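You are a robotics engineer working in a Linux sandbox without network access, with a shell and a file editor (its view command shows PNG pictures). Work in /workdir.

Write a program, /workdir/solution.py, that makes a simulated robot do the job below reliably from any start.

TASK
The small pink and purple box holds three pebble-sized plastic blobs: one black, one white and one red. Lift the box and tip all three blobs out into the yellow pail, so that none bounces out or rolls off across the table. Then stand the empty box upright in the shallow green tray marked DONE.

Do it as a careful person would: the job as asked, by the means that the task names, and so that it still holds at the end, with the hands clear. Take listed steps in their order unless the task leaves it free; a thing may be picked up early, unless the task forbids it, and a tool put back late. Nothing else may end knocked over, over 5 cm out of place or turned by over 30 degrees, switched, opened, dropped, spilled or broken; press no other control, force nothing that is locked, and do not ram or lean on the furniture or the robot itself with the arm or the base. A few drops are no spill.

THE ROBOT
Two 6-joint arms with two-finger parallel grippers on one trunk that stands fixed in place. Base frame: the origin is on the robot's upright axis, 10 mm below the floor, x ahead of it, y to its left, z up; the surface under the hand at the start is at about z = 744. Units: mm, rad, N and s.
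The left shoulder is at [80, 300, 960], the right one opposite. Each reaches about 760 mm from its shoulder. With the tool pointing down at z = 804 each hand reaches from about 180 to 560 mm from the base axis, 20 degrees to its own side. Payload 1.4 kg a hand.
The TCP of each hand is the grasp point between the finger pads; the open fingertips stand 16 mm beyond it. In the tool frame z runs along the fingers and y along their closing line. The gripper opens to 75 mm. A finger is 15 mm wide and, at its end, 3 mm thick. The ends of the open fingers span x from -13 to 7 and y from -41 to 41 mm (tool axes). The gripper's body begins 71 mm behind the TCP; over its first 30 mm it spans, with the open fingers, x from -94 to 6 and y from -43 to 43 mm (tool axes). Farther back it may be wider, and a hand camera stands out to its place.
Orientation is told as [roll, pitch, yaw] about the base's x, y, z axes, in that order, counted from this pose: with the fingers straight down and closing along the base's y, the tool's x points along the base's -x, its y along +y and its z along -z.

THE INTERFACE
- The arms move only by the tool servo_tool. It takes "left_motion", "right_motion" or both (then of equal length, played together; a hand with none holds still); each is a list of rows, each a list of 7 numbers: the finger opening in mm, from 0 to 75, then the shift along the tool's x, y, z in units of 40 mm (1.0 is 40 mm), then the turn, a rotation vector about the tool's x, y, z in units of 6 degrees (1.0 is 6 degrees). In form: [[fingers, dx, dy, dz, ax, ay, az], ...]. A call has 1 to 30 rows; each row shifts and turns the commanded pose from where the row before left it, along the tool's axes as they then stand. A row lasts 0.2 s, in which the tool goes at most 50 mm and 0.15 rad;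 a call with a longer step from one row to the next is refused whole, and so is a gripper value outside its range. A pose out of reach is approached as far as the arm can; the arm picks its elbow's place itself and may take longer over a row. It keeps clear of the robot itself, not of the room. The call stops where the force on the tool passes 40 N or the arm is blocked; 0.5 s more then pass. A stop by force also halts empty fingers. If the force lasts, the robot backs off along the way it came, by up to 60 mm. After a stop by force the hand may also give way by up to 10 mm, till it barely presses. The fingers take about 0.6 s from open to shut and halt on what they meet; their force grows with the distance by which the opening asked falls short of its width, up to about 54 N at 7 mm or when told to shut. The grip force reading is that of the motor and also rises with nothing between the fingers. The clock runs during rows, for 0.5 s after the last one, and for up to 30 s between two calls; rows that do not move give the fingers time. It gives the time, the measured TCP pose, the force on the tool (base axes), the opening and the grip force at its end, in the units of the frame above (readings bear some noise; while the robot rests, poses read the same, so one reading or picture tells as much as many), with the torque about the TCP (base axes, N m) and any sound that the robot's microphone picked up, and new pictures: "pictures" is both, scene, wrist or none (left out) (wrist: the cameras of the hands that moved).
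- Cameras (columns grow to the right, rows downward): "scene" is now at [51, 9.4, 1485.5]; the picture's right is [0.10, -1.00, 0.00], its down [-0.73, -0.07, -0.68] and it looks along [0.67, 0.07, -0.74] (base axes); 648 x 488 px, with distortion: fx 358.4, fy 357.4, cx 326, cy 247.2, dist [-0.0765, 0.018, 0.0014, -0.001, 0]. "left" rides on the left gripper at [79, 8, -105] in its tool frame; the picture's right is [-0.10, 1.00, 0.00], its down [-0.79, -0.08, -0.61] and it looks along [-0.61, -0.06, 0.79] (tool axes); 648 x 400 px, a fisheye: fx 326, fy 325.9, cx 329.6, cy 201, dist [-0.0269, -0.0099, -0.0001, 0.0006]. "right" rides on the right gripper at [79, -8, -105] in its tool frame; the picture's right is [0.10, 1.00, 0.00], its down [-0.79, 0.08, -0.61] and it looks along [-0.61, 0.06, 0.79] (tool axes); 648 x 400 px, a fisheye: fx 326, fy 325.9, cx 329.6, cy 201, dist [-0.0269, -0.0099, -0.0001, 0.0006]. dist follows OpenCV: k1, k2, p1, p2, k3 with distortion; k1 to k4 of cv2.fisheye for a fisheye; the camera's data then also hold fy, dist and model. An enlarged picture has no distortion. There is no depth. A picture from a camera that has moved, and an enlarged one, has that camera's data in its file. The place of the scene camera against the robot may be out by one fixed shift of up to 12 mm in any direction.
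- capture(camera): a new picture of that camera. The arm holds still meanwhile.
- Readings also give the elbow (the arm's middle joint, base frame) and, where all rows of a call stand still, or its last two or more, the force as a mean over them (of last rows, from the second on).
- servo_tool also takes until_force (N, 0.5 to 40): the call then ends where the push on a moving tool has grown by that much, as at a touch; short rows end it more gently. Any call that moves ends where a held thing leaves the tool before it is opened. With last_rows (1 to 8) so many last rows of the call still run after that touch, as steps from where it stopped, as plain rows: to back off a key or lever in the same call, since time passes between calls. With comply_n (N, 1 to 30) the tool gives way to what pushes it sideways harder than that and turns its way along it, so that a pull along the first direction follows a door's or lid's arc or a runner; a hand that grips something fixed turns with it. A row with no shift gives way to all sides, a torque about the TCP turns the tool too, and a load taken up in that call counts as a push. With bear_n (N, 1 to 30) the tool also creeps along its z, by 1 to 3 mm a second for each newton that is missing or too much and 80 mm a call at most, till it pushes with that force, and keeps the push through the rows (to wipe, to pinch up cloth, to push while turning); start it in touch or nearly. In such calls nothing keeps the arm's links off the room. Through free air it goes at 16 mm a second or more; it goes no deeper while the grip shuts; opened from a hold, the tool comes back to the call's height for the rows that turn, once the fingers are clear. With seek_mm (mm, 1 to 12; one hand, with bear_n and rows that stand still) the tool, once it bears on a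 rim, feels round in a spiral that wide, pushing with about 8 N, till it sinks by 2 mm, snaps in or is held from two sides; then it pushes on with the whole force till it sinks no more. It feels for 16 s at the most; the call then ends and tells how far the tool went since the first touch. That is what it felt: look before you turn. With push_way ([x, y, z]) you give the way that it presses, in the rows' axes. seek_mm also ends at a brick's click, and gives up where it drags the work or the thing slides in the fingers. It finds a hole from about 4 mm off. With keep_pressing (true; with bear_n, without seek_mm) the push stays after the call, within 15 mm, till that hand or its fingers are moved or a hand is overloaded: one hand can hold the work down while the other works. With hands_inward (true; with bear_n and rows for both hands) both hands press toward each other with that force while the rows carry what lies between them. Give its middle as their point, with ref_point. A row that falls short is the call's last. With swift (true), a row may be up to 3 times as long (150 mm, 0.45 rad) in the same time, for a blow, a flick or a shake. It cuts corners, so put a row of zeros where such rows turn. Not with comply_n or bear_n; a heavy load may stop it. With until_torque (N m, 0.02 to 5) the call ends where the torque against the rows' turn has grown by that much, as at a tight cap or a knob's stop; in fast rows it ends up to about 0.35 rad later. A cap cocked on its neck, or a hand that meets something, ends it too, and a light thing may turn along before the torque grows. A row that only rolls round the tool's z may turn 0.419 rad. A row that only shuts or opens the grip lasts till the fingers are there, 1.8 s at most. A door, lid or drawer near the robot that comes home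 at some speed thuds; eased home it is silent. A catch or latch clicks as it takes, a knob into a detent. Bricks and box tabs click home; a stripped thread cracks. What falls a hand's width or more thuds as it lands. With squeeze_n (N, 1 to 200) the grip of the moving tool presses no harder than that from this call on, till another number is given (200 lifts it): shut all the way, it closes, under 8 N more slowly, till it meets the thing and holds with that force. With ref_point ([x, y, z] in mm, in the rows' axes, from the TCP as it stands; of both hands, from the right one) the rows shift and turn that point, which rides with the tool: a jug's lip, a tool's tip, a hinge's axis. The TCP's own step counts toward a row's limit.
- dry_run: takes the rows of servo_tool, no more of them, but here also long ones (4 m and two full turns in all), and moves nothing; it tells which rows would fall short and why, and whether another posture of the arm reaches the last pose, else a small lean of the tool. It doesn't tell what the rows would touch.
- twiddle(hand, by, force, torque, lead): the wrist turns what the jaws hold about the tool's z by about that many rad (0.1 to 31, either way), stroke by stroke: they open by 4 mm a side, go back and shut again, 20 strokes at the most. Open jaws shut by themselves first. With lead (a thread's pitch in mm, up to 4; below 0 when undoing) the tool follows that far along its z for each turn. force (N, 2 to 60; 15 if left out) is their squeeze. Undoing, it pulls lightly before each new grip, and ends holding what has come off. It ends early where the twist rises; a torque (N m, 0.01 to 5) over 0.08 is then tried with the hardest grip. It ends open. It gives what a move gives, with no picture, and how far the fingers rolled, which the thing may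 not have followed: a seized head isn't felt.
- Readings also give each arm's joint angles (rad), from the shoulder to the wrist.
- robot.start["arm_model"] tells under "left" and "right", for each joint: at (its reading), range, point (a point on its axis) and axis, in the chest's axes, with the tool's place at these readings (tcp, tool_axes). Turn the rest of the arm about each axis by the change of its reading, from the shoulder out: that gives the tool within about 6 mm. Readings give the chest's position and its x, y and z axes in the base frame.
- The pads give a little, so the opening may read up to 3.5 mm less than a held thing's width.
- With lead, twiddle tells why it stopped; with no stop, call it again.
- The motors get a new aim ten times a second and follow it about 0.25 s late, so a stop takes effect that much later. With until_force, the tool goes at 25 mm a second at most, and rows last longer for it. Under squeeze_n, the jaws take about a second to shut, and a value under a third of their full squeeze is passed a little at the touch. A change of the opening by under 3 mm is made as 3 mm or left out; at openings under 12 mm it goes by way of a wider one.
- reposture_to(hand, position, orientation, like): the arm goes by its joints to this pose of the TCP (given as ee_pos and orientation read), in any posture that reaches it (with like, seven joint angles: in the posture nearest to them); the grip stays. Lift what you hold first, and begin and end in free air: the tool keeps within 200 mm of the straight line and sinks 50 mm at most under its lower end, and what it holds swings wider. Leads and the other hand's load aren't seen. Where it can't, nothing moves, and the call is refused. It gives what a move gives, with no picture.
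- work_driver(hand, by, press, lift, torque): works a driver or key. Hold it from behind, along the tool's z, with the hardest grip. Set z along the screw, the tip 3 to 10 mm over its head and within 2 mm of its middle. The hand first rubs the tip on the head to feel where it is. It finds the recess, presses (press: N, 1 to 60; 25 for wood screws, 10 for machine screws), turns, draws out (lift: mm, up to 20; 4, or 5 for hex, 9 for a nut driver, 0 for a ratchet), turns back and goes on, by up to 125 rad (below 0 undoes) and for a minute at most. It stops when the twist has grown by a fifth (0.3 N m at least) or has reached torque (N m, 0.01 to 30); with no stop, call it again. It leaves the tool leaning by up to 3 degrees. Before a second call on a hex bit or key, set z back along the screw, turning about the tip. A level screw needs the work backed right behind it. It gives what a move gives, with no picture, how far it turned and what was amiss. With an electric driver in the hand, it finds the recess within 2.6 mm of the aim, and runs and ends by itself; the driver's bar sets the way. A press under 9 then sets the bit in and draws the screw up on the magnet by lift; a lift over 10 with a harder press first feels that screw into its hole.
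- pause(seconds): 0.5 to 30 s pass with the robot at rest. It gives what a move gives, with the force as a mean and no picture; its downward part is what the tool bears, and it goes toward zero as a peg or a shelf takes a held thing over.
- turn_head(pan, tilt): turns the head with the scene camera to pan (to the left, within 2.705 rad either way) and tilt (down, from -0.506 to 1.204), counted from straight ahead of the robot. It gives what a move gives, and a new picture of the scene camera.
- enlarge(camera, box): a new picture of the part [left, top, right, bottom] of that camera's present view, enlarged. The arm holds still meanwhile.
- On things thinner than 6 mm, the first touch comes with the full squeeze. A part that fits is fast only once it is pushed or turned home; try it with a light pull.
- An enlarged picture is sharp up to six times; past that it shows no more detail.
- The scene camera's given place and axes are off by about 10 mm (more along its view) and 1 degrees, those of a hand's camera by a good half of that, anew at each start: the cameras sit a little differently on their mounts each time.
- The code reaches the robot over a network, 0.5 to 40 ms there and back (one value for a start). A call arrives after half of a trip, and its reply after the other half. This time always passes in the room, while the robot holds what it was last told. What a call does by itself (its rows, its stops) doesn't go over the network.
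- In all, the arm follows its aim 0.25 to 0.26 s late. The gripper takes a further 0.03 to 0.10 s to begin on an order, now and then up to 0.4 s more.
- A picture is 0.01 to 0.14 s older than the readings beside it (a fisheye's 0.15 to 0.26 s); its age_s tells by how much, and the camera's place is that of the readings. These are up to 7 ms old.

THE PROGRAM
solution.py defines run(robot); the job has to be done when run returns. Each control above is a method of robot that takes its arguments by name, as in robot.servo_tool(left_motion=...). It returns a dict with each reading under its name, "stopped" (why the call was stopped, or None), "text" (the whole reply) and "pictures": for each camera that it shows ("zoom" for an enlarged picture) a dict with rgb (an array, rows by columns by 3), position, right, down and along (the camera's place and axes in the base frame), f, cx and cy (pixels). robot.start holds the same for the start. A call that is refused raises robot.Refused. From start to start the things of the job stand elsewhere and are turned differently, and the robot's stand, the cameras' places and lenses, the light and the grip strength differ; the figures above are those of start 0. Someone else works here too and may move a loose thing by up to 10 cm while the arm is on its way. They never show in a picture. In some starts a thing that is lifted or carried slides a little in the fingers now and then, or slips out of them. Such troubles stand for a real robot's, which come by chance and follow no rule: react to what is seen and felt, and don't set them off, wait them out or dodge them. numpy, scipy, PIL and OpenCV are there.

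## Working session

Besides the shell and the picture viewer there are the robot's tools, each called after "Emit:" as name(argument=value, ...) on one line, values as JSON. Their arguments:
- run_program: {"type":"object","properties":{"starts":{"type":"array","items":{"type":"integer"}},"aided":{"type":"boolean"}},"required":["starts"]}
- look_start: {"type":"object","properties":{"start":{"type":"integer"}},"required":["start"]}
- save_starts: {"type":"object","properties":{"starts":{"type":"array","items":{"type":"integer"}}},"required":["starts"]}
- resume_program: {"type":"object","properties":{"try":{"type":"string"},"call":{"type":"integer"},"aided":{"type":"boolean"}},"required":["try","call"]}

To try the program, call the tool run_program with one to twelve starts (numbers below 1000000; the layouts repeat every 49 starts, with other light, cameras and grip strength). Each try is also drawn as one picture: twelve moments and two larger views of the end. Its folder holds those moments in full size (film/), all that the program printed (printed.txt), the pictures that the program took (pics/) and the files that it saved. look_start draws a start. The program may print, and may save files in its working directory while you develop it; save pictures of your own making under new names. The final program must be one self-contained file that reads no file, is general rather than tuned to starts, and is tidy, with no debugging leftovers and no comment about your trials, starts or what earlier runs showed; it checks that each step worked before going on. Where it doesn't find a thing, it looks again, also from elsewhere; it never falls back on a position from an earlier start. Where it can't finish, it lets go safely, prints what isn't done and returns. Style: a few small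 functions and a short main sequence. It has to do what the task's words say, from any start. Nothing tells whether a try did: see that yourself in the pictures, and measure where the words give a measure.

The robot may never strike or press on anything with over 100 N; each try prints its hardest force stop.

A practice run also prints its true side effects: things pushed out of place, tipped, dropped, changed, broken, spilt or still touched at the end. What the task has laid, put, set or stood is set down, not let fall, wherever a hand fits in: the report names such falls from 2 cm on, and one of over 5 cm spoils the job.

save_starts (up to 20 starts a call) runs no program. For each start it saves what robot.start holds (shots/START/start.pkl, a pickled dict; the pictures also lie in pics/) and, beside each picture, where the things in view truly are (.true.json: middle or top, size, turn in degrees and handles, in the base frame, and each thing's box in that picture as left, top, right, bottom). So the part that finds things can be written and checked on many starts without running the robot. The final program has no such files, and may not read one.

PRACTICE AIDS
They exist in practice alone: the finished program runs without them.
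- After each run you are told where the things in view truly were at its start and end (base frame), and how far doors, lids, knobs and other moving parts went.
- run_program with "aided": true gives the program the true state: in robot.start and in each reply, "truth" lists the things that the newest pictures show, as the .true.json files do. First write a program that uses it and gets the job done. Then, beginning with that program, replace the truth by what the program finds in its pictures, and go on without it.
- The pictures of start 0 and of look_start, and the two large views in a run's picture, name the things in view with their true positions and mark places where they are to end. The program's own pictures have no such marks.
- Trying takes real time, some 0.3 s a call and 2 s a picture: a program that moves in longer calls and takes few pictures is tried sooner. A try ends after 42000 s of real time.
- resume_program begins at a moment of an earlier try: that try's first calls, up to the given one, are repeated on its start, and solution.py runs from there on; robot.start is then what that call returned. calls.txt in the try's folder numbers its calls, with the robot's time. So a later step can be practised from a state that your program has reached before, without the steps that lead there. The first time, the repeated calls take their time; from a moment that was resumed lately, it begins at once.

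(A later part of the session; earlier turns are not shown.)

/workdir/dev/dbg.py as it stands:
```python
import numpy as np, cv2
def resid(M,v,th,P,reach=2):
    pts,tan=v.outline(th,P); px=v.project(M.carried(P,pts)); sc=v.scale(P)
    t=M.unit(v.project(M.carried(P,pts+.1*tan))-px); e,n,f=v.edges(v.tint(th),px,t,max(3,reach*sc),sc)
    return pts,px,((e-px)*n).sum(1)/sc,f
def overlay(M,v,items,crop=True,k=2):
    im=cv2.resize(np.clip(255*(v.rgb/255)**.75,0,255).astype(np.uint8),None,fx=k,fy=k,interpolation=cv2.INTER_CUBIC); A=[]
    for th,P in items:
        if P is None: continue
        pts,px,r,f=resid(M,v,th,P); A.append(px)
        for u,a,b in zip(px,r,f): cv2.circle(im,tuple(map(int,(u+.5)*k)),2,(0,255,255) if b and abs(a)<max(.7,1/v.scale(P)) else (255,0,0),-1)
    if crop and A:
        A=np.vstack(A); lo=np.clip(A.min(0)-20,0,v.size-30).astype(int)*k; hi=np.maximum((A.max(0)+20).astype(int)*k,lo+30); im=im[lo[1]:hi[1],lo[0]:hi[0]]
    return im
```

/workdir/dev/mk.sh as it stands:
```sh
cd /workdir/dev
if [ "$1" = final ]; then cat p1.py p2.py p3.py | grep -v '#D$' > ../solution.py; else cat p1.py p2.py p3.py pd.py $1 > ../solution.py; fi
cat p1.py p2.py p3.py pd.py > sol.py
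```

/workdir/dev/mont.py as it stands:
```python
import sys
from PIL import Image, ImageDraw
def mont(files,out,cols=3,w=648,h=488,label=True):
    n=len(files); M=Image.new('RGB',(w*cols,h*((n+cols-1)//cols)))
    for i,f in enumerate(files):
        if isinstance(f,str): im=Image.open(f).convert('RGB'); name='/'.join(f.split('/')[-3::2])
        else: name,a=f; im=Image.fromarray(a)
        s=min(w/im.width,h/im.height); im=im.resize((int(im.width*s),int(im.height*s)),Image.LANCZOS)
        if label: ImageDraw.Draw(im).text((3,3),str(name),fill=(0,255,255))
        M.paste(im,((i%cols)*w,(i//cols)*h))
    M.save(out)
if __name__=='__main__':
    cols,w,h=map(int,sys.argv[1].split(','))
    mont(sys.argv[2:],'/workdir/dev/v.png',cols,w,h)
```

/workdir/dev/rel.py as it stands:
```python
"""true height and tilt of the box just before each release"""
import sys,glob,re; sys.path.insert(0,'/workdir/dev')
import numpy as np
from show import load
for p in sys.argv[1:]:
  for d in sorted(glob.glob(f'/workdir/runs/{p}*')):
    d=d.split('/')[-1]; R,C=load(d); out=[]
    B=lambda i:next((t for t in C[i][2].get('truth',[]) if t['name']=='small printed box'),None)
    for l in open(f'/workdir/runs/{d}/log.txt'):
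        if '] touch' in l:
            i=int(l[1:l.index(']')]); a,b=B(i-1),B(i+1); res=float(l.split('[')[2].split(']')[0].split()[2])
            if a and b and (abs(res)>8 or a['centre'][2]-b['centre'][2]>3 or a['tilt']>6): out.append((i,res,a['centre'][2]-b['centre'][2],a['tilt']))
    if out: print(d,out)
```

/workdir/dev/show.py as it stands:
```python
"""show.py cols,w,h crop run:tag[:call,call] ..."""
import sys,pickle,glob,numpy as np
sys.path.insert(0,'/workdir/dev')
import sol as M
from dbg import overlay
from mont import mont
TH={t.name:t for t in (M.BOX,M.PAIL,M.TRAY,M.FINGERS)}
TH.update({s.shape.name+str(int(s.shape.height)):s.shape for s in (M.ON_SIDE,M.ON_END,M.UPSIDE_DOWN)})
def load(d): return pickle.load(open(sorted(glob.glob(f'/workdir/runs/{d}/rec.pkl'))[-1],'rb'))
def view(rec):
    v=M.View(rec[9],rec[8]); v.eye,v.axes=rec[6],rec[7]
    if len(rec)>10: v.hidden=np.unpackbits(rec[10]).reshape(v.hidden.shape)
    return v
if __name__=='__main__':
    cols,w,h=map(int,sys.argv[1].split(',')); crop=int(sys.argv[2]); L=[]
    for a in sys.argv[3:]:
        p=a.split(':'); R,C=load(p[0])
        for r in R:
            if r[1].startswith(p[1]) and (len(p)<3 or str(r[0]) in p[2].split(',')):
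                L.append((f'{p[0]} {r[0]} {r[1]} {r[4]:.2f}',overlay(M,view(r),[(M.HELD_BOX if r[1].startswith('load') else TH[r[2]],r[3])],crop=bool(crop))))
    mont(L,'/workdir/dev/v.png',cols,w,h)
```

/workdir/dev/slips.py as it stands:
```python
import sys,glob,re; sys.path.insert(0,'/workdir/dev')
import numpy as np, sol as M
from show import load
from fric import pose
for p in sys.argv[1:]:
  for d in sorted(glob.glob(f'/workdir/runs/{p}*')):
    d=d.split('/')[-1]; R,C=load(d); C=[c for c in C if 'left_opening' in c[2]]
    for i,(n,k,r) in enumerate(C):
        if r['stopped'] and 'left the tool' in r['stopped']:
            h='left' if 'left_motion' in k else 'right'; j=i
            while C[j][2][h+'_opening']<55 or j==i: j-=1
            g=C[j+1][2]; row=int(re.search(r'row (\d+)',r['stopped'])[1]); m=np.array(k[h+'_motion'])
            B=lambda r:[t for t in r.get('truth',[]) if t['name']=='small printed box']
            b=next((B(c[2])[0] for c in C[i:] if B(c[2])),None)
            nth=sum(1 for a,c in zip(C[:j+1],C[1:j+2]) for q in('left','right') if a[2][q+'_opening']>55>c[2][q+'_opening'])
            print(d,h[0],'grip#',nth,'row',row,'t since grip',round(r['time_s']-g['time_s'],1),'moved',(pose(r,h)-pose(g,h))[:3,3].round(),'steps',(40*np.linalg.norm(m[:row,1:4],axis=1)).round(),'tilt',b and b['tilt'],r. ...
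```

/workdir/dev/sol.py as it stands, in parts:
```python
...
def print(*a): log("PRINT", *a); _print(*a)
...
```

View /workdir/dev/v.png

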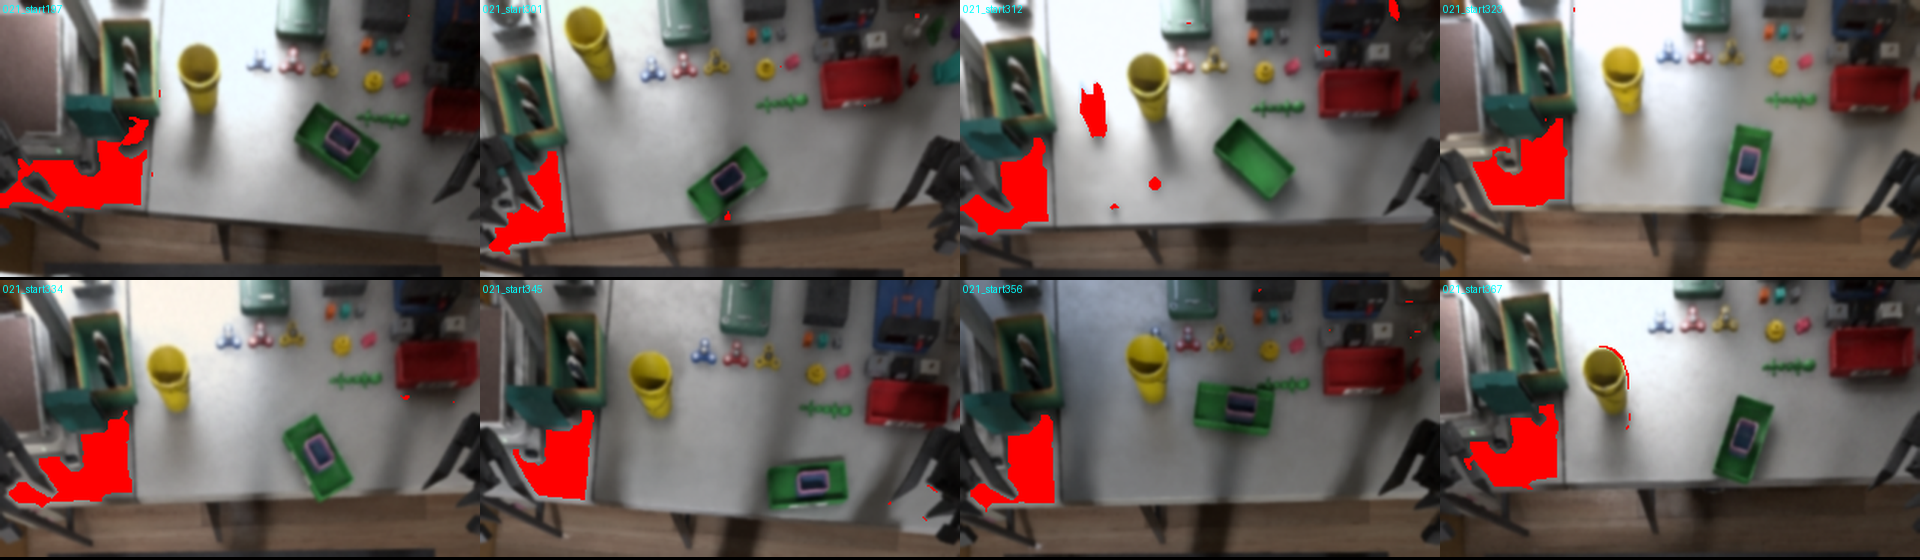

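Emit:
run_program(starts=[312,366,367,402,419,436], aided=true)

```text
start 312: the program ran to its end; ended at 264 s after 142 calls; force stops 0; side effects: none; picture: runs/022_start312/film.png
truly, at the start (base frame, mm): small printed box middle [450.0, 345.0, 753.0], turned 2.0 degrees; small pail middle [607.0, 114.0, 784.0], turned -22.0 degrees; purge blob middle [450.0, 345.0, 745.0], turned -88.0 degrees; purge blob middle [473.0, 346.0, 745.0], turned -88.0 degrees; purge blob middle [429.0, 344.0, 745.0], turned -88.0 degrees; print tray middle [468.0, -148.0, 749.0], turned 49.0 degrees; open printer console cover middle [463.0, 484.0, 821.0], turned to -0.0 degrees (shut 0.0, open 150.0); flexi lizard middle [614.0, -266.0, 742.0], turned -88.0 degrees; green flexi lizard first link middle [613.0, -237.0, 739.0], turned to 0.0 degrees (shut 0.0, open 28.0); doll shoe middle [599.0, 434.0, 770.0], turned -88.0 degrees; green flexi lizard second link middle [612.0, -216.0, 739.0], turned to -0.0 degrees (shut 0.0, open 28.0); green flexi lizard third link middle [611.0, -195.0, 738.0], turned to -0.0 degrees (shut 0.0, open 28.0); green flexi lizard fourth link middle [610.0, -174.0, 738.0], turned to 0.0 degrees (shut 0.0, open 28.0); green flexi lizard fifth link middle [610.0, -153.0, 737.0], turned to -0.0 degrees (shut 0.0, open 28.0); printed tray middle [629.0, 438.0, 765.0], turned -82.0 degrees; small pail wire handle middle [597.0, 90.0, 790.0], turned to -0.0 degrees (shut 0.0, open 138.0)
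truly, at the end (base frame, mm): small printed box middle [462.0, -153.0, 757.0], turned -133.0 degrees; small pail middle [607.0, 114.0, 784.0], turned -22.0 degrees; print tray middle [468.0, -148.0, 749.0], turned 49.0 degrees; open printer console cover middle [463.0, 484.0, 821.0], turned to -0.0 degrees (shut 0.0, open 150.0); doll shoe middle [599.0, 434.0, 770.0], turned -88.0 degrees; open printer print head middle [618.0, 562.0, 964.0], slid to 148.0 (shut 0.0, open 150.0); build plate middle [523.0, 701.0, 833.0], turned -84.0 degrees; printed tray middle [629.0, 438.0, 765.0], turned -82.0 degrees; open printer bed middle [530.0, 702.0, 818.0], slid to -0.0 (shut 0.0, open 160.0); print tray middle [640.0, -418.0, 749.0], turned -88.0 degrees; flexi lizard middle [614.0, -266.0, 742.0], turned -88.0 degrees; doll shoe middle [659.0, 443.0, 770.0], turned -88.0 degrees; green flexi lizard first link middle [613.0, -237.0, 739.0], turned to 0.0 degrees (shut 0.0, open 28.0)
truly, parts that move: open printer console cover turns from 0 (shut) to 150 (open) degrees: -0 at the start, -0 to -0 on the way, -0 at the end; green flexi lizard first link turns from 0 (shut) to 28 (open) degrees: 0 at the start, 0 to 0 on the way, 0 at the end; green flexi lizard second link turns from 0 (shut) to 28 (open) degrees: -0 at the start, -0 to -0 on the way, -0 at the end; green flexi lizard third link turns from 0 (shut) to 28 (open) degrees: -0 at the start, -0 to -0 on the way, -0 at the end; green flexi lizard fourth link turns from 0 (shut) to 28 (open) degrees: 0 at the start, 0 to 0 on the way, 0 at the end; green flexi lizard fifth link turns from 0 (shut) to 28 (open) degrees: -0 at the start, -0 to -0 on the way, -0 at the end; small pail wire handle turns from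 0 (shut) to 138 (open) degrees: -0 at the start, -0 to -0 on the way, -0 at the end; open printer print head slides from 0 (shut) to 150 (open) mm: 148 at the start, 148 to 148 on the way, 148 at the end
Setback: the box slipped out of the fingers

start 366: the program ran to its end; ended at 240 s after 127 calls; force stops 0; side effects: none; picture: runs/022_start366/film.png
truly, at the start (base frame, mm): small printed box middle [532.0, 260.0, 763.0], turned -6.0 degrees; small pail middle [583.0, 159.0, 794.0], turned 82.0 degrees; purge blob middle [532.0, 259.0, 755.0], turned -96.0 degrees; purge blob middle [555.0, 257.0, 755.0], turned -96.0 degrees; print tray middle [573.0, -129.0, 759.0], turned 166.0 degrees; open printer console cover middle [564.0, 396.0, 830.0], turned to -0.0 degrees (shut 0.0, open 150.0); open printer start button middle [583.0, 366.0, 816.0], slid to -0.0 (shut 0.0, open 3.0); open printer stop button middle [583.0, 366.0, 789.0], slid to -0.0 (shut 0.0, open 3.0); open printer file dial middle [577.0, 411.0, 802.0], turned to 0.0 degrees (shut 0.0, open 120.0); green flexi lizard second link middle [616.0, -318.0, 749.0], turned to -0.0 degrees (shut 0.0, open 28.0); green flexi lizard first link middle [613.0, -339.0, 749.0], turned to 0.0 degrees (shut 0.0, open 28.0); green flexi lizard third link middle [618.0, -297.0, 748.0], turned to -0.0 degrees (shut 0.0, open 28.0); flexi lizard middle [611.0, -368.0, 752.0], turned -96.0 degrees; green flexi lizard fourth link middle [620.0, -277.0, 748.0], turned to 0.0 degrees (shut 0.0, open 28.0); small pail wire handle middle [608.0, 156.0, 800.0], turned to -0.0 degrees (shut 0.0, open 138.0); green flexi lizard fifth link middle [622.0, -256.0, 747.0], turned to -0.0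 degrees (shut 0.0, open 28.0)
truly, at the end (base frame, mm): small printed box middle [557.0, -126.0, 767.0], turned -14.0 degrees; small pail middle [583.0, 157.0, 794.0], turned 82.0 degrees; print tray middle [573.0, -129.0, 759.0], turned 166.0 degrees; open printer console cover middle [564.0, 396.0, 830.0], turned to -0.0 degrees (shut 0.0, open 150.0); open printer file dial middle [577.0, 411.0, 802.0], turned to 0.0 degrees (shut 0.0, open 120.0); open printer start button middle [583.0, 366.0, 816.0], slid to -0.0 (shut 0.0, open 3.0); open printer stop button middle [583.0, 366.0, 789.0], slid to -0.0 (shut 0.0, open 3.0); flexi lizard middle [611.0, -368.0, 752.0], turned -96.0 degrees; green flexi lizard first link middle [613.0, -339.0, 749.0], turned to 0.0 degrees (shut 0.0, open 28.0); green flexi lizard second link middle [616.0, -318.0, 749.0], turned to -0.0 degrees (shut 0.0, open 28.0); green flexi lizard third link middle [618.0, -297.0, 748.0], turned to -0.0 degrees (shut 0.0, open 28.0); print tray middle [616.0, -522.0, 759.0], turned -96.0 degrees; green flexi lizard fourth link middle [620.0, -277.0, 748.0], turned to 0.0 degrees (shut 0.0, open 28.0); green flexi lizard fifth link middle [622.0, -256.0, 747.0], turned to -0.0 degrees (shut 0.0, open 28.0)
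truly, parts that move: open printer console cover turns from 0 (shut) to 150 (open) degrees: -0 at the start, -0 to -0 on the way, -0 at the end; open printer start button slides from 0 (shut) to 3 (open) mm: -0 at the start, -0 to -0 on the way, -0 at the end; open printer stop button slides from 0 (shut) to 3 (open) mm: -0 at the start, -0 to -0 on the way, -0 at the end; open printer file dial turns from 0 (shut) to 120 (open) degrees: 0 at the start, 0 to 0 on the way, 0 at the end; green flexi lizard second link turns from 0 (shut) to 28 (open) degrees: -0 at the start, -0 to -0 on the way, -0 at the end; green flexi lizard first link turns from 0 (shut) to 28 (open) degrees: 0 at the start, 0 to 0 on the way, 0 at the end; green flexi lizard third link turns from 0 (shut) to 28 (open) degrees: -0 at the start, -0 to -0 on the way, -0 at the end; green flexi lizard fourth link turns from 0 (shut) to 28 (open) degrees: 0 at the start, 0 to 0 on the way, 0 at the end

start 367: the program ran to its end; ended at 227 s after 122 calls; force stops 0; side effects: none; picture: runs/022_start367/film.png
truly, at the start (base frame, mm): small printed box middle [526.0, 275.0, 749.0], turned 1.0 degrees; small pail middle [582.0, 182.0, 780.0], turned -13.0 degrees; purge blob middle [526.0, 274.0, 741.0], turned -89.0 degrees; purge blob middle [549.0, 275.0, 741.0], turned -89.0 degrees; purge blob middle [505.0, 274.0, 741.0], turned -89.0 degrees; print tray middle [473.0, -164.0, 745.0], turned -19.0 degrees; open printer console cover middle [543.0, 413.0, 817.0], turned to -0.0 degrees (shut 0.0, open 150.0); open printer stop button middle [565.0, 386.0, 775.0], slid to -0.0 (shut 0.0, open 3.0); small pail wire handle middle [576.0, 157.0, 786.0], turned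 to -0.0 degrees (shut 0.0, open 138.0); doll shoe middle [678.0, 359.0, 766.0], turned -89.0 degrees; green flexi lizard first link middle [672.0, -312.0, 736.0], turned to 0.0 degrees (shut 0.0, open 28.0); green flexi lizard second link middle [672.0, -291.0, 735.0], turned to -0.0 degrees (shut 0.0, open 28.0); green flexi lizard third link middle [672.0, -270.0, 735.0], turned to -0.0 degrees (shut 0.0, open 28.0); flexi lizard middle [673.0, -341.0, 739.0], turned -89.0 degrees; green flexi lizard fourth link middle [672.0, -249.0, 734.0], turned to 0.0 degrees (shut 0.0, open 28.0); green flexi lizard fifth link middle [672.0, -228.0, 734.0], turned to -0.0 degrees (shut 0.0, open 28.0)
truly, at the end (base frame, mm): small printed box middle [481.0, -163.0, 753.0], turned -19.0 degrees; small pail middle [585.0, 181.0, 780.0], turned -14.0 degrees; print tray middle [473.0, -164.0, 745.0], turned -19.0 degrees; open printer console cover middle [543.0, 413.0, 817.0], turned to -0.0 degrees (shut 0.0, open 150.0); open printer file dial middle [554.0, 430.0, 788.0], turned to 0.0 degrees (shut 0.0, open 120.0); open printer start button middle [565.0, 386.0, 802.0], slid to -0.0 (shut 0.0, open 3.0); open printer stop button middle [565.0, 386.0, 775.0], slid to -0.0 (shut 0.0, open 3.0); small pail wire handle middle [578.0, 156.0, 786.0], turned to -0.0 degrees (shut 0.0, open 138.0); build plate middle [609.0, 628.0, 829.0], turned -85.0 degrees; open printer bed middle [616.0, 629.0, 814.0], slid to -0.0 (shut 0.0, open 160.0)
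truly, parts that move: open printer console cover turns from 0 (shut) to 150 (open) degrees: -0 at the start, -0 to -0 on the way, -0 at the end; open printer stop button slides from 0 (shut) to 3 (open) mm: -0 at the start, -0 to -0 on the way, -0 at the end; small pail wire handle turns from 0 (shut) to 138 (open) degrees: -0 at the start, -0 to -0 on the way, -0 at the end; green flexi lizard first link turns from 0 (shut) to 28 (open) degrees: 0 at the start, 0 to 0 on the way, 0 at the end; green flexi lizard second link turns from 0 (shut) to 28 (open) degrees: -0 at the start, -0 to -0 on the way, -0 at the end; green flexi lizard third link turns from 0 (shut) to 28 (open) degrees: -0 at the start, -0 to -0 on the way, -0 at the end; green flexi lizard fourth link turns from 0 (shut) to 28 (open) degrees: 0 at the start, 0 to 0 on the way, 0 at the end; green flexi lizard fifth link turns from 0 (shut) to 28 (open) degrees: -0 at the start, -0 to -0 on the way, -0 at the end

start 402: the program ran to its end; ended at 184 s after 100 calls; force stops 0; side effects: none; picture: runs/022_start402/film.png
truly, at the start (base frame, mm): small printed box middle [421.0, 309.0, 753.0], turned 6.0 degrees; small pail middle [655.0, 220.0, 784.0], turned 90.0 degrees; purge blob middle [421.0, 309.0, 745.0], turned -84.0 degrees; purge blob middle [444.0, 311.0, 745.0], turned -84.0 degrees; purge blob middle [400.0, 307.0, 745.0], turned -84.0 degrees; print tray middle [447.0, -108.0, 749.0], turned 44.0 degrees; open printer console cover middle [426.0, 449.0, 820.0], turned to -0.0 degrees (shut 0.0, open 150.0); doll shoe middle [565.0, 407.0, 770.0], turned -84.0 degrees; printed tray middle [594.0, 413.0, 765.0], turned -78.0 degrees; flexi lizard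 middle [623.0, -290.0, 742.0], turned -84.0 degrees; green flexi lizard first link middle [620.0, -262.0, 739.0], turned to 0.0 degrees (shut 0.0, open 28.0); green flexi lizard second link middle [617.0, -241.0, 739.0], turned to -0.0 degrees (shut 0.0, open 28.0); green flexi lizard third link middle [615.0, -220.0, 738.0], turned to -0.0 degrees (shut 0.0, open 28.0); green flexi lizard fourth link middle [613.0, -199.0, 738.0], turned to 0.0 degrees (shut 0.0, open 28.0); doll shoe middle [623.0, 419.0, 770.0], turned -84.0 degrees; green flexi lizard fifth link middle [611.0, -178.0, 737.0], turned to -0.0 degrees (shut 0.0, open 28.0)
truly, at the end (base frame, mm): small printed box middle [447.0, -113.0, 757.0], turned -137.0 degrees; small pail middle [655.0, 220.0, 784.0], turned 89.0 degrees; print tray middle [447.0, -108.0, 749.0], turned 44.0 degrees; open printer console cover middle [426.0, 449.0, 820.0], turned to -0.0 degrees (shut 0.0, open 150.0); open printer file dial middle [435.0, 467.0, 792.0], turned to 0.0 degrees (shut 0.0, open 120.0); open printer print head middle [575.0, 537.0, 964.0], slid to 148.0 (shut 0.0, open 150.0); doll shoe middle [565.0, 407.0, 770.0], turned -84.0 degrees; build plate middle [472.0, 669.0, 833.0], turned -80.0 degrees; open printer bed middle [479.0, 670.0, 818.0], slid to -0.0 (shut 0.0, open 160.0); printed tray middle [594.0, 413.0, 765.0], turned -78.0 degrees; doll shoe middle [623.0, 419.0, 770.0], turned -84.0 degrees; flexi lizard middle [623.0, -290.0, 742.0], turned -84.0 degrees; open printer middle [530.0, 651.0, 971.0], turned -80.0 degrees; green flexi lizard first link middle [620.0, -262.0, 739.0], turned to 0.0 degrees (shut 0.0, open 28.0); print head cable middle [557.0, 716.0, 980.0]; green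 flexi lizard second link middle [617.0, -241.0, 739.0], turned to -0.0 degrees (shut 0.0, open 28.0)
truly, parts that move: open printer console cover turns from 0 (shut) to 150 (open) degrees: -0 at the start, -0 to -0 on the way, -0 at the end; green flexi lizard first link turns from 0 (shut) to 28 (open) degrees: 0 at the start, 0 to 0 on the way, 0 at the end; green flexi lizard second link turns from 0 (shut) to 28 (open) degrees: -0 at the start, -0 to -0 on the way, -0 at the end; green flexi lizard third link turns from 0 (shut) to 28 (open) degrees: -0 at the start, -0 to -0 on the way, -0 at the end; green flexi lizard fourth link turns from 0 (shut) to 28 (open) degrees: 0 at the start, 0 to 0 on the way, 0 at the end; green flexi lizard fifth link turns from 0 (shut) to 28 (open) degrees: -0 at the start, -0 to -0 on the way, -0 at the end; open printer print head slides from 0 (shut) to 150 (open) mm: 148 at the start, 148 to 148 on the way, 148 at the end; open printer bed slides from 0 (shut) to 160 (open) mm: -0 at the start, -0 to -0 on the way, -0 at the end

start 419: the program ran to its end; ended at 196 s after 106 calls; force stops 0; side effects: none; picture: runs/022_start419/film.png
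truly, at the start (base frame, mm): small printed box middle [479.0, 366.0, 755.0], turned 7.0 degrees; small pail middle [576.0, 211.0, 786.0], turned -93.0 degrees; purge blob middle [479.0, 366.0, 747.0], turned -83.0 degrees; purge blob middle [502.0, 368.0, 747.0], turned -83.0 degrees; purge blob middle [459.0, 363.0, 747.0], turned -83.0 degrees; print tray middle [567.0, -128.0, 751.0], turned 165.0 degrees; small pail wire handle middle [550.0, 212.0, 792.0], turned to -0.0 degrees (shut 0.0, open 138.0); open printer console cover middle [481.0, 506.0, 822.0], turned to -0.0 degrees (shut 0.0, open 150.0); doll shoe middle [621.0, 467.0, 772.0], turned -83.0 degrees; flexi lizard middle [693.0, -230.0, 744.0], turned -83.0 degrees; printed tray middle [650.0, 473.0, 767.0], turned -77.0 degrees; green flexi lizard first link middle [689.0, -201.0, 741.0], turned to -0.0 degrees (shut 0.0, open 28.0); green flexi lizard second link middle [687.0, -180.0, 741.0], turned to -0.2 degrees (shut 0.0, open 28.0); doll shoe middle [679.0, 480.0, 772.0], turned -83.0 degrees; print tray middle [731.0, -379.0, 751.0], turned -83.0 degrees; open printer print head middle [629.0, 596.0, 966.0], slid to 148.0 (shut 0.0, open 150.0)
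truly, at the end (base frame, mm): small printed box middle [570.0, -124.0, 759.0], turned -15.0 degrees; small pail middle [576.0, 211.0, 786.0], turned -93.0 degrees; print tray middle [567.0, -128.0, 751.0], turned 165.0 degrees; open printer console cover middle [481.0, 506.0, 822.0], turned to -0.0 degrees (shut 0.0, open 150.0); small pail wire handle middle [550.0, 212.0, 792.0], turned to -0.0 degrees (shut 0.0, open 138.0); doll shoe middle [621.0, 467.0, 772.0], turned -83.0 degrees; open printer print head middle [629.0, 596.0, 966.0], slid to 148.0 (shut 0.0, open 150.0); build plate middle [522.0, 727.0, 835.0], turned -79.0 degrees; open printer bed middle [529.0, 728.0, 820.0], slid to -0.0 (shut 0.0, open 160.0); printed tray middle [650.0, 473.0, 767.0], turned -77.0 degrees
truly, parts that move: small pail wire handle turns from 0 (shut) to 138 (open) degrees: -0 at the start, -0 to -0 on the way, -0 at the end; open printer console cover turns from 0 (shut) to 150 (open) degrees: -0 at the start, -0 to -0 on the way, -0 at the end; green flexi lizard first link turns from 0 (shut) to 28 (open) degrees: -0 at the start, -0 to -0 on the way, -0 at the end; green flexi lizard second link turns from 0 (shut) to 28 (open) degrees: -0.2 at the start, -0.2 to -0.2 on the way, -0.2 at the end; open printer print head slides from 0 (shut) to 150 (open) mm: 148 at the start, 148 to 148 on the way, 148 at the end; open printer bed slides from 0 (shut) to 160 (open) mm: -0 at the start, -0 to -0 on the way, -0 at the end; blue fidget spinner ball bearing slides from 0 (shut) to 7 (open) mm: 0 at the start, 0 to 0 on the way, 0 at the end; red fidget spinner ball bearing slides from 0 (shut) to 7 (open) mm: 0 at the start, 0 to 0 on the way, 0 at the end

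start 436: the program ran to its end; ended at 183 s after 101 calls; force stops 0; side effects: none; picture: runs/022_start436/film.png
truly, at the start (base frame, mm): small printed box middle [509.0, 347.0, 760.0], turned 5.0 degrees; small pail middle [683.0, 181.0, 791.0], turned 75.0 degrees; purge blob middle [509.0, 347.0, 752.0], turned -85.0 degrees; purge blob middle [532.0, 348.0, 752.0], turned -85.0 degrees; print tray middle [518.0, 38.0, 756.0], turned 131.0 degrees; open printer console cover middle [516.0, 487.0, 828.0], turned to -0.0 degrees (shut 0.0, open 150.0); flexi lizard middle [702.0, -256.0, 750.0], turned -85.0 degrees; green flexi lizard first link middle [699.0, -227.0, 747.0], turned to 0.0 degrees (shut 0.0, open 28.0); build plate middle [565.0, 706.0, 840.0], turned -81.0 degrees; green flexi lizard second link middle [698.0, -206.0, 746.0], turned to -0.0 degrees (shut 0.0, open 28.0); open printer bed middle [572.0, 707.0, 825.0], slid to -0.0 (shut 0.0, open 160.0); green flexi lizard third link middle [696.0, -185.0, 746.0], turned to -0.0 degrees (shut 0.0, open 28.0); green flexi lizard fourth link middle [694.0, -164.0, 745.0], turned to 0.0 degrees (shut 0.0, open 28.0); green flexi lizard fifth link middle [692.0, -143.0, 745.0], turned to -0.0 degrees (shut 0.0, open 28.0); print tray middle [735.0, -406.0, 756.0], turned -85.0 degrees; open printer middle [623.0, 687.0, 979.0], turned -81.0 degrees
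truly, at the end (base frame, mm): small printed box middle [518.0, 37.0, 764.0], turned 131.0 degrees; small pail middle [683.0, 181.0, 791.0], turned 75.0 degrees; print tray middle [518.0, 38.0, 756.0], turned 131.0 degrees; open printer console cover middle [516.0, 487.0, 828.0], turned to -0.0 degrees (shut 0.0, open 150.0); doll shoe middle [654.0, 443.0, 777.0], turned -85.0 degrees; open printer print head middle [667.0, 572.0, 972.0], slid to 148.0 (shut 0.0, open 150.0); build plate middle [565.0, 706.0, 840.0], turned -81.0 degrees
truly, parts that move: open printer console cover turns from 0 (shut) to 150 (open) degrees: -0 at the start, -0 to -0 on the way, -0 at the end; green flexi lizard first link turns from 0 (shut) to 28 (open) degrees: 0 at the start, 0 to 0 on the way, 0 at the end; green flexi lizard second link turns from 0 (shut) to 28 (open) degrees: -0 at the start, -0 to -0 on the way, -0 at the end; open printer bed slides from 0 (shut) to 160 (open) mm: -0 at the start, -0 to -0 on the way, -0 at the end; green flexi lizard third link turns from 0 (shut) to 28 (open) degrees: -0 at the start, -0 to -0 on the way, -0 at the end; green flexi lizard fourth link turns from 0 (shut) to 28 (open) degrees: 0 at the start, 0 to 0 on the way, 0 at the end; green flexi lizard fifth link turns from 0 (shut) to 28 (open) degrees: -0 at the start, -0 to -0 on the way, -0 at the end; open printer print head slides from 0 (shut) to 150 (open) mm: 148 at the start, 148 to 148 on the way, 148 at the end
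```

```bash
cd /workdir/dev; python sum.py 022 | cut -c1-170; python rel.py 022; python slips.py 022 | sed 's/steps \[.*\] tilt/tilt/'; cat > blobs.py <<'E'
import sys,glob; sys.path.insert(0,'/workdir/dev')
import numpy as np
from show import load
for p in sys.argv[1:]:
  for d in sorted(glob.glob(f'/workdir/runs/{p}*')):
    d=d.split('/')[-1]; R,C=load(d); e=[r[0] for r in R if r[1]=='empty']
    if not e: continue
    pail=[t for c in C for t in c[2].get('truth',[]) if t['name']=='small pail'][-1]['centre']
    S={tuple(int(x) for x in np.array(t['centre'])-pail) for c in C[e[-1]-2:] for t in c[2].get('truth',[]) if t['name']=='purge blob'}
    print(d,S)
E
python blobs.py 021 022
```

```text
022_start312: l20/0.2 l20/0.2 l-30/0.9 l30/1.1 l-30/0.9 r10/0.1 | fit box 0.79 pail 0.73 tray 0.91 mount 0.81 0.93 | touch -0.1 4.9 0.5 1.3 | route 1.3
   true lip [21 -3  9] [25  1 16] zmin 8 max tilt 123.0 thuds [106. 108.]
    [40] PRINT Setback: the box slipped out of the fingers
    [58] load1 box [422.3  44.1 783.2] fit=0.92 d=[ -3.6  -2.2 -24.2] r=[-0.6  2.4 -0.9]
022_start366: l30/2.4 l30/2.4 l30/8.9 l-30/0.9 r20/0.6 | fit box 0.99 pail 0.58 tray 0.98 mount 0.96 0.93 | touch 2.1 -4.3 2.6 1.6 | route 0.8
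   true lip [17  2 10] [23  3 13] zmin 9 max tilt 118.0 thuds [109.]
    [20] load1 box [529.4 260.1 789.8] fit=0.89 d=[ -2.3  -0.3 -15.7] r=[-0.3 -0.9 -0.1]
022_start367: l30/2.9 l-30/0.9 l-35/1.0 r20/0.3 | fit box 0.87 pail 0.76 tray 0.97 mount 0.92 0.87 | touch 0.1 -0. 1.5 1.8 | route 0.7
   true lip [21 -3 11] [25  3 14] zmin 9 max tilt 120.0 thuds [108.]
022_start402: l20/0.2 l-30/0.9 r10/0.1 | fit box 0.78 pail 0.68 tray 0.77 mount 0.79 0.99 | touch 1.4 6.9 1.7 | route 0.2
   true lip [17 -4  7] [28  1 15] zmin 6 max tilt 120.0 thuds []
022_start419: l20/0.5 l-35/1.0 r20/0.3 | fit box 0.99 pail 0.71 tray 0.88 mount 0.90 0.92 | touch 3.4 -6.2 6.2 | route 0.4
   true lip [15 -6  8] [24  0 15] zmin 7 max tilt 119.0 thuds [112.]
    [92] load1 box [460.4 -32.6 818.3] fit=1.00 d=[ -3.5  -0.4 -15.3] r=[-1.5 -6.5 -0.6]
022_start436: l30/0.4 l-30/1.0 l20/0.3 | fit box 0.84 pail 0.69 tray 0.98 mount 0.89 0.99 | touch 1.4 3.1 0.2 | route 1.5
   true lip [15 -7  5] [25 -2 19] zmin 5 max tilt 117.0 thuds [113.]
022_start366 [(92, 2.6, 4.0, 5)]
022_start367 [(21, 0.1, 6.0, 3)]
022_start312 l grip# 2 row 9 t since grip 11.1 moved [ 13. -39. 121.] tilt 0 None
021_start197 {(-22, -8, -37), (14, -8, -37), (-2, -1, -39)}
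021_start301 set()
021_start323 set()
021_start334 set()
021_start345 set()
021_start356 {(-8, -20, -37), (15, 9, -37), (-7, 16, -37)}
021_start367 set()
022_start312 set()
022_start366 set()
022_start367 set()
022_start402 {(10, -20, -39)}
022_start419 {(2, 6, -38), (-12, -11, -38), (21, 2, -39)}
022_start436 {(-7, 12, -39), (15, 14, -39), (21, -6, -37)}
```

```bash
cd /workdir/dev; python - <<'E'
import sys; sys.path.insert(0,'.')
from show import load
import numpy as np
for d in ('021_start197','022_start419','022_start312'):
    R,C=load(d); e=[r[0] for r in R if r[1]=='empty'][-1]
    pail=[t for c in C for t in c[2].get('truth',[]) if t['name']=='small pail'][-1]['centre']
    print(d,'empty at',e,'of',len(C))
    for i in range(e-12,len(C)):
        b=[(np.array(t['centre'])-pail).astype(int).tolist() for t in C[i][2].get('truth',[]) if t['name']=='purge blob']
        if b: print('  ',i+1,b)
print([t for c in C for t in c[2].get('truth',[]) if t['name']=='purge blob'][-1])
E
```

```text
021_start197 empty at 65 of 108
   54 [[47, -11, 93], [45, -26, 80], [37, -34, 95]]
   55 [[47, -11, 93], [45, -26, 80], [37, -34, 95]]
   56 [[41, -3, 86], [38, -18, 74], [31, -25, 89]]
   57 [[41, -2, 92], [39, -18, 80], [30, -25, 96]]
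   58 [[41, -2, 92], [39, -18, 80], [30, -25, 96]]
   59 [[9, 10, 65], [2, -8, 66], [-8, -10, 82]]
   60 [[-2, -1, -39], [14, -8, -37], [-22, -8, -37]]
   61 [[-2, -1, -39], [14, -8, -37], [-22, -8, -37]]
   62 [[-2, -1, -39], [14, -8, -37], [-22, -8, -37]]
   63 [[-2, -1, -39], [14, -8, -37], [-22, -8, -37]]
   64 [[-2, -1, -39], [14, -8, -37], [-22, -8, -37]]
   65 [[14, -8, -37]]
022_start419 empty at 66 of 106
   55 [[38, -25, 80], [38, 3, 79], [37, -12, 93]]
   56 [[37, -24, 79], [37, 4, 78], [35, -11, 91]]
   57 [[36, -21, 82], [36, 6, 80], [34, -8, 94]]
   58 [[33, -21, 81], [34, 6, 79], [31, -8, 93]]
   59 [[33, -21, 81], [34, 6, 79], [31, -8, 93]]
   60 [[36, -20, 78], [36, 7, 76], [33, -7, 90]]
   61 [[-16, -8, -34], [3, 5, -37], [23, 3, -38]]
   62 [[-12, -11, -38], [2, 6, -38], [21, 2, -39]]
   63 [[-12, -11, -38], [2, 6, -38], [21, 2, -39]]
   64 [[-12, -11, -38], [2, 6, -38], [21, 2, -39]]
   65 [[-12, -11, -38], [2, 6, -38], [21, 2, -39]]
   66 [[2, 6, -38]]
022_start312 empty at 102 of 142
   91 [[38, -2, 76], [-7, 19, -38], [5, -14, 63]]
   92 [[24, 3, 72]]
   93 [[15, -15, -37]]
   94 [[15, -15, -37]]
{'name': 'purge blob', 'centre': [622.0, 99.0, 747.0], 'size': [19.0, 20.0, 14.0], 'yaw': -140.0, 'tilt': 90, 'foot_top_z': [734.0, 761.0]}
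```

```bash
cd /workdir; sh dev/mk.sh final; wc -l solution.py; awk 'length>120{print FILENAME": "FNR": "length}' solution.py; python -m pyflakes solution.py 2>&1 | head; grep -n "log(\|dbg\|_TOPS\|truth\|open(\|pickle" solution.py | grep -v "np.log("; grep -n -i "start\|trial\|run " solution.py | cut -c1-140; python - <<'E'
import ast,re,collections
src=open('/workdir/solution.py').read(); t=ast.parse(src)
words=collections.Counter(re.findall(r'\w+',src))
names={n.name for n in ast.walk(t) if isinstance(n,(ast.FunctionDef,ast.ClassDef))}|{n.id for n in ast.walk(t) if isinstance(n,ast.Name) and isinstance(n.ctx,ast.Store)}|{n.attr for n in ast.walk(t) if isinstance(n,ast.Attribute) and isinstance(n.ctx,ast.Store)}
print('used once:',[n for n in names if words[n]<2])
for f in ast.walk(t):
    if isinstance(f,ast.FunctionDef):
        st={n.id for n in ast.walk(f) if isinstance(n,ast.Name) and isinstance(n.ctx,ast.Store)}|{a.arg for a in f.args.args}; ld={n.id for n in ast.walk(f) if isinstance(n,ast.Name) and isinstance(n.ctx,ast.Load)}
        if st-ld-{'_','self'}: print(f.name,'unused',st-ld-{'_','self'})
print(sorted(((f.end_lineno-f.lineno+1,f.name) for f in ast.walk(t) if isinstance(f,ast.FunctionDef)),reverse=True)[:6])
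E
python -c "import solution"; rm -rf __pycache__; tail -42 solution.py
```

```text
1100 solution.py
python3.13: No module named pyflakes
453:        self.robot, self.hand, self.reading = robot, hand, robot.start
458:        self.white = View(robot.start["pictures"][hand]).white
459:        self.calibrate(robot.start["pictures"][hand])
707:        start, end = tool_place(arm.aim), tool_place(goal)
710:        paths = start + np.array([0, 0, 0.5, 1, 1])[:, None] * (end - start) * np.ones((len(dx), 1, 1))
712:        paths[:, 2, 3::2] = start[3::2] + np.c_[turned, leaned] * (end - start)[3::2]
713:        paths[:, 1:4, 2] = np.maximum(paths[:, 1:4, 2], min(start[2], end[2]) + rise[:, None])
used once: ['run']
finger_outline unused {'eye'}
[(30, 'refine'), (26, 'pail_outline'), (23, 'follow'), (22, 'fetch'), (22, 'chart'), (21, 'strain')]
            return
        stance = examine(room, arms)
        if stance is UPRIGHT:
            return
        turn_over(room, arms, stance)


def persevere(step, room, arms):
    """Try the step until it works, a few times at the most."""
    for attempt in range(7):
        try:
            if attempt or not room.poses:
                take_stock(room, arms)
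            step(room, arms)
            return True
        except (Setback, room.robot.Refused) as setback:
            print("Setback:", setback)
    return False


def let_go(room, arms):
    """Stand a box that is still held on a bare part of the table, and draw the hands back."""
    for arm in arms:
        if arm.load is not None:
            held = [Way(0, arm, arm.lean, arm.pose())]
            set_down(room, way_to_relay(room, held, held))
        park(arm)


def run(robot):
    room, arms = Room(robot), [Arm(robot, hand) for hand in SIDE]
    emptied = persevere(empty_box, room, arms)
    if room.toppled:
        print("Not sure: the box fell over before it was seen empty, so blobs may lie outside the pail.")
    if not emptied:
        print("Not done: the blobs are not all in the pail, and the box is not in the tray.")
    elif not persevere(stow_box, room, arms):
        print("Not done: the box is not standing in the tray.")
    persevere(let_go, room, arms)
    with suppress(Setback):
        if room.shows_strays():
            print("Not sure: something small has come to lie on the table; a blob may be outside the pail.")
```

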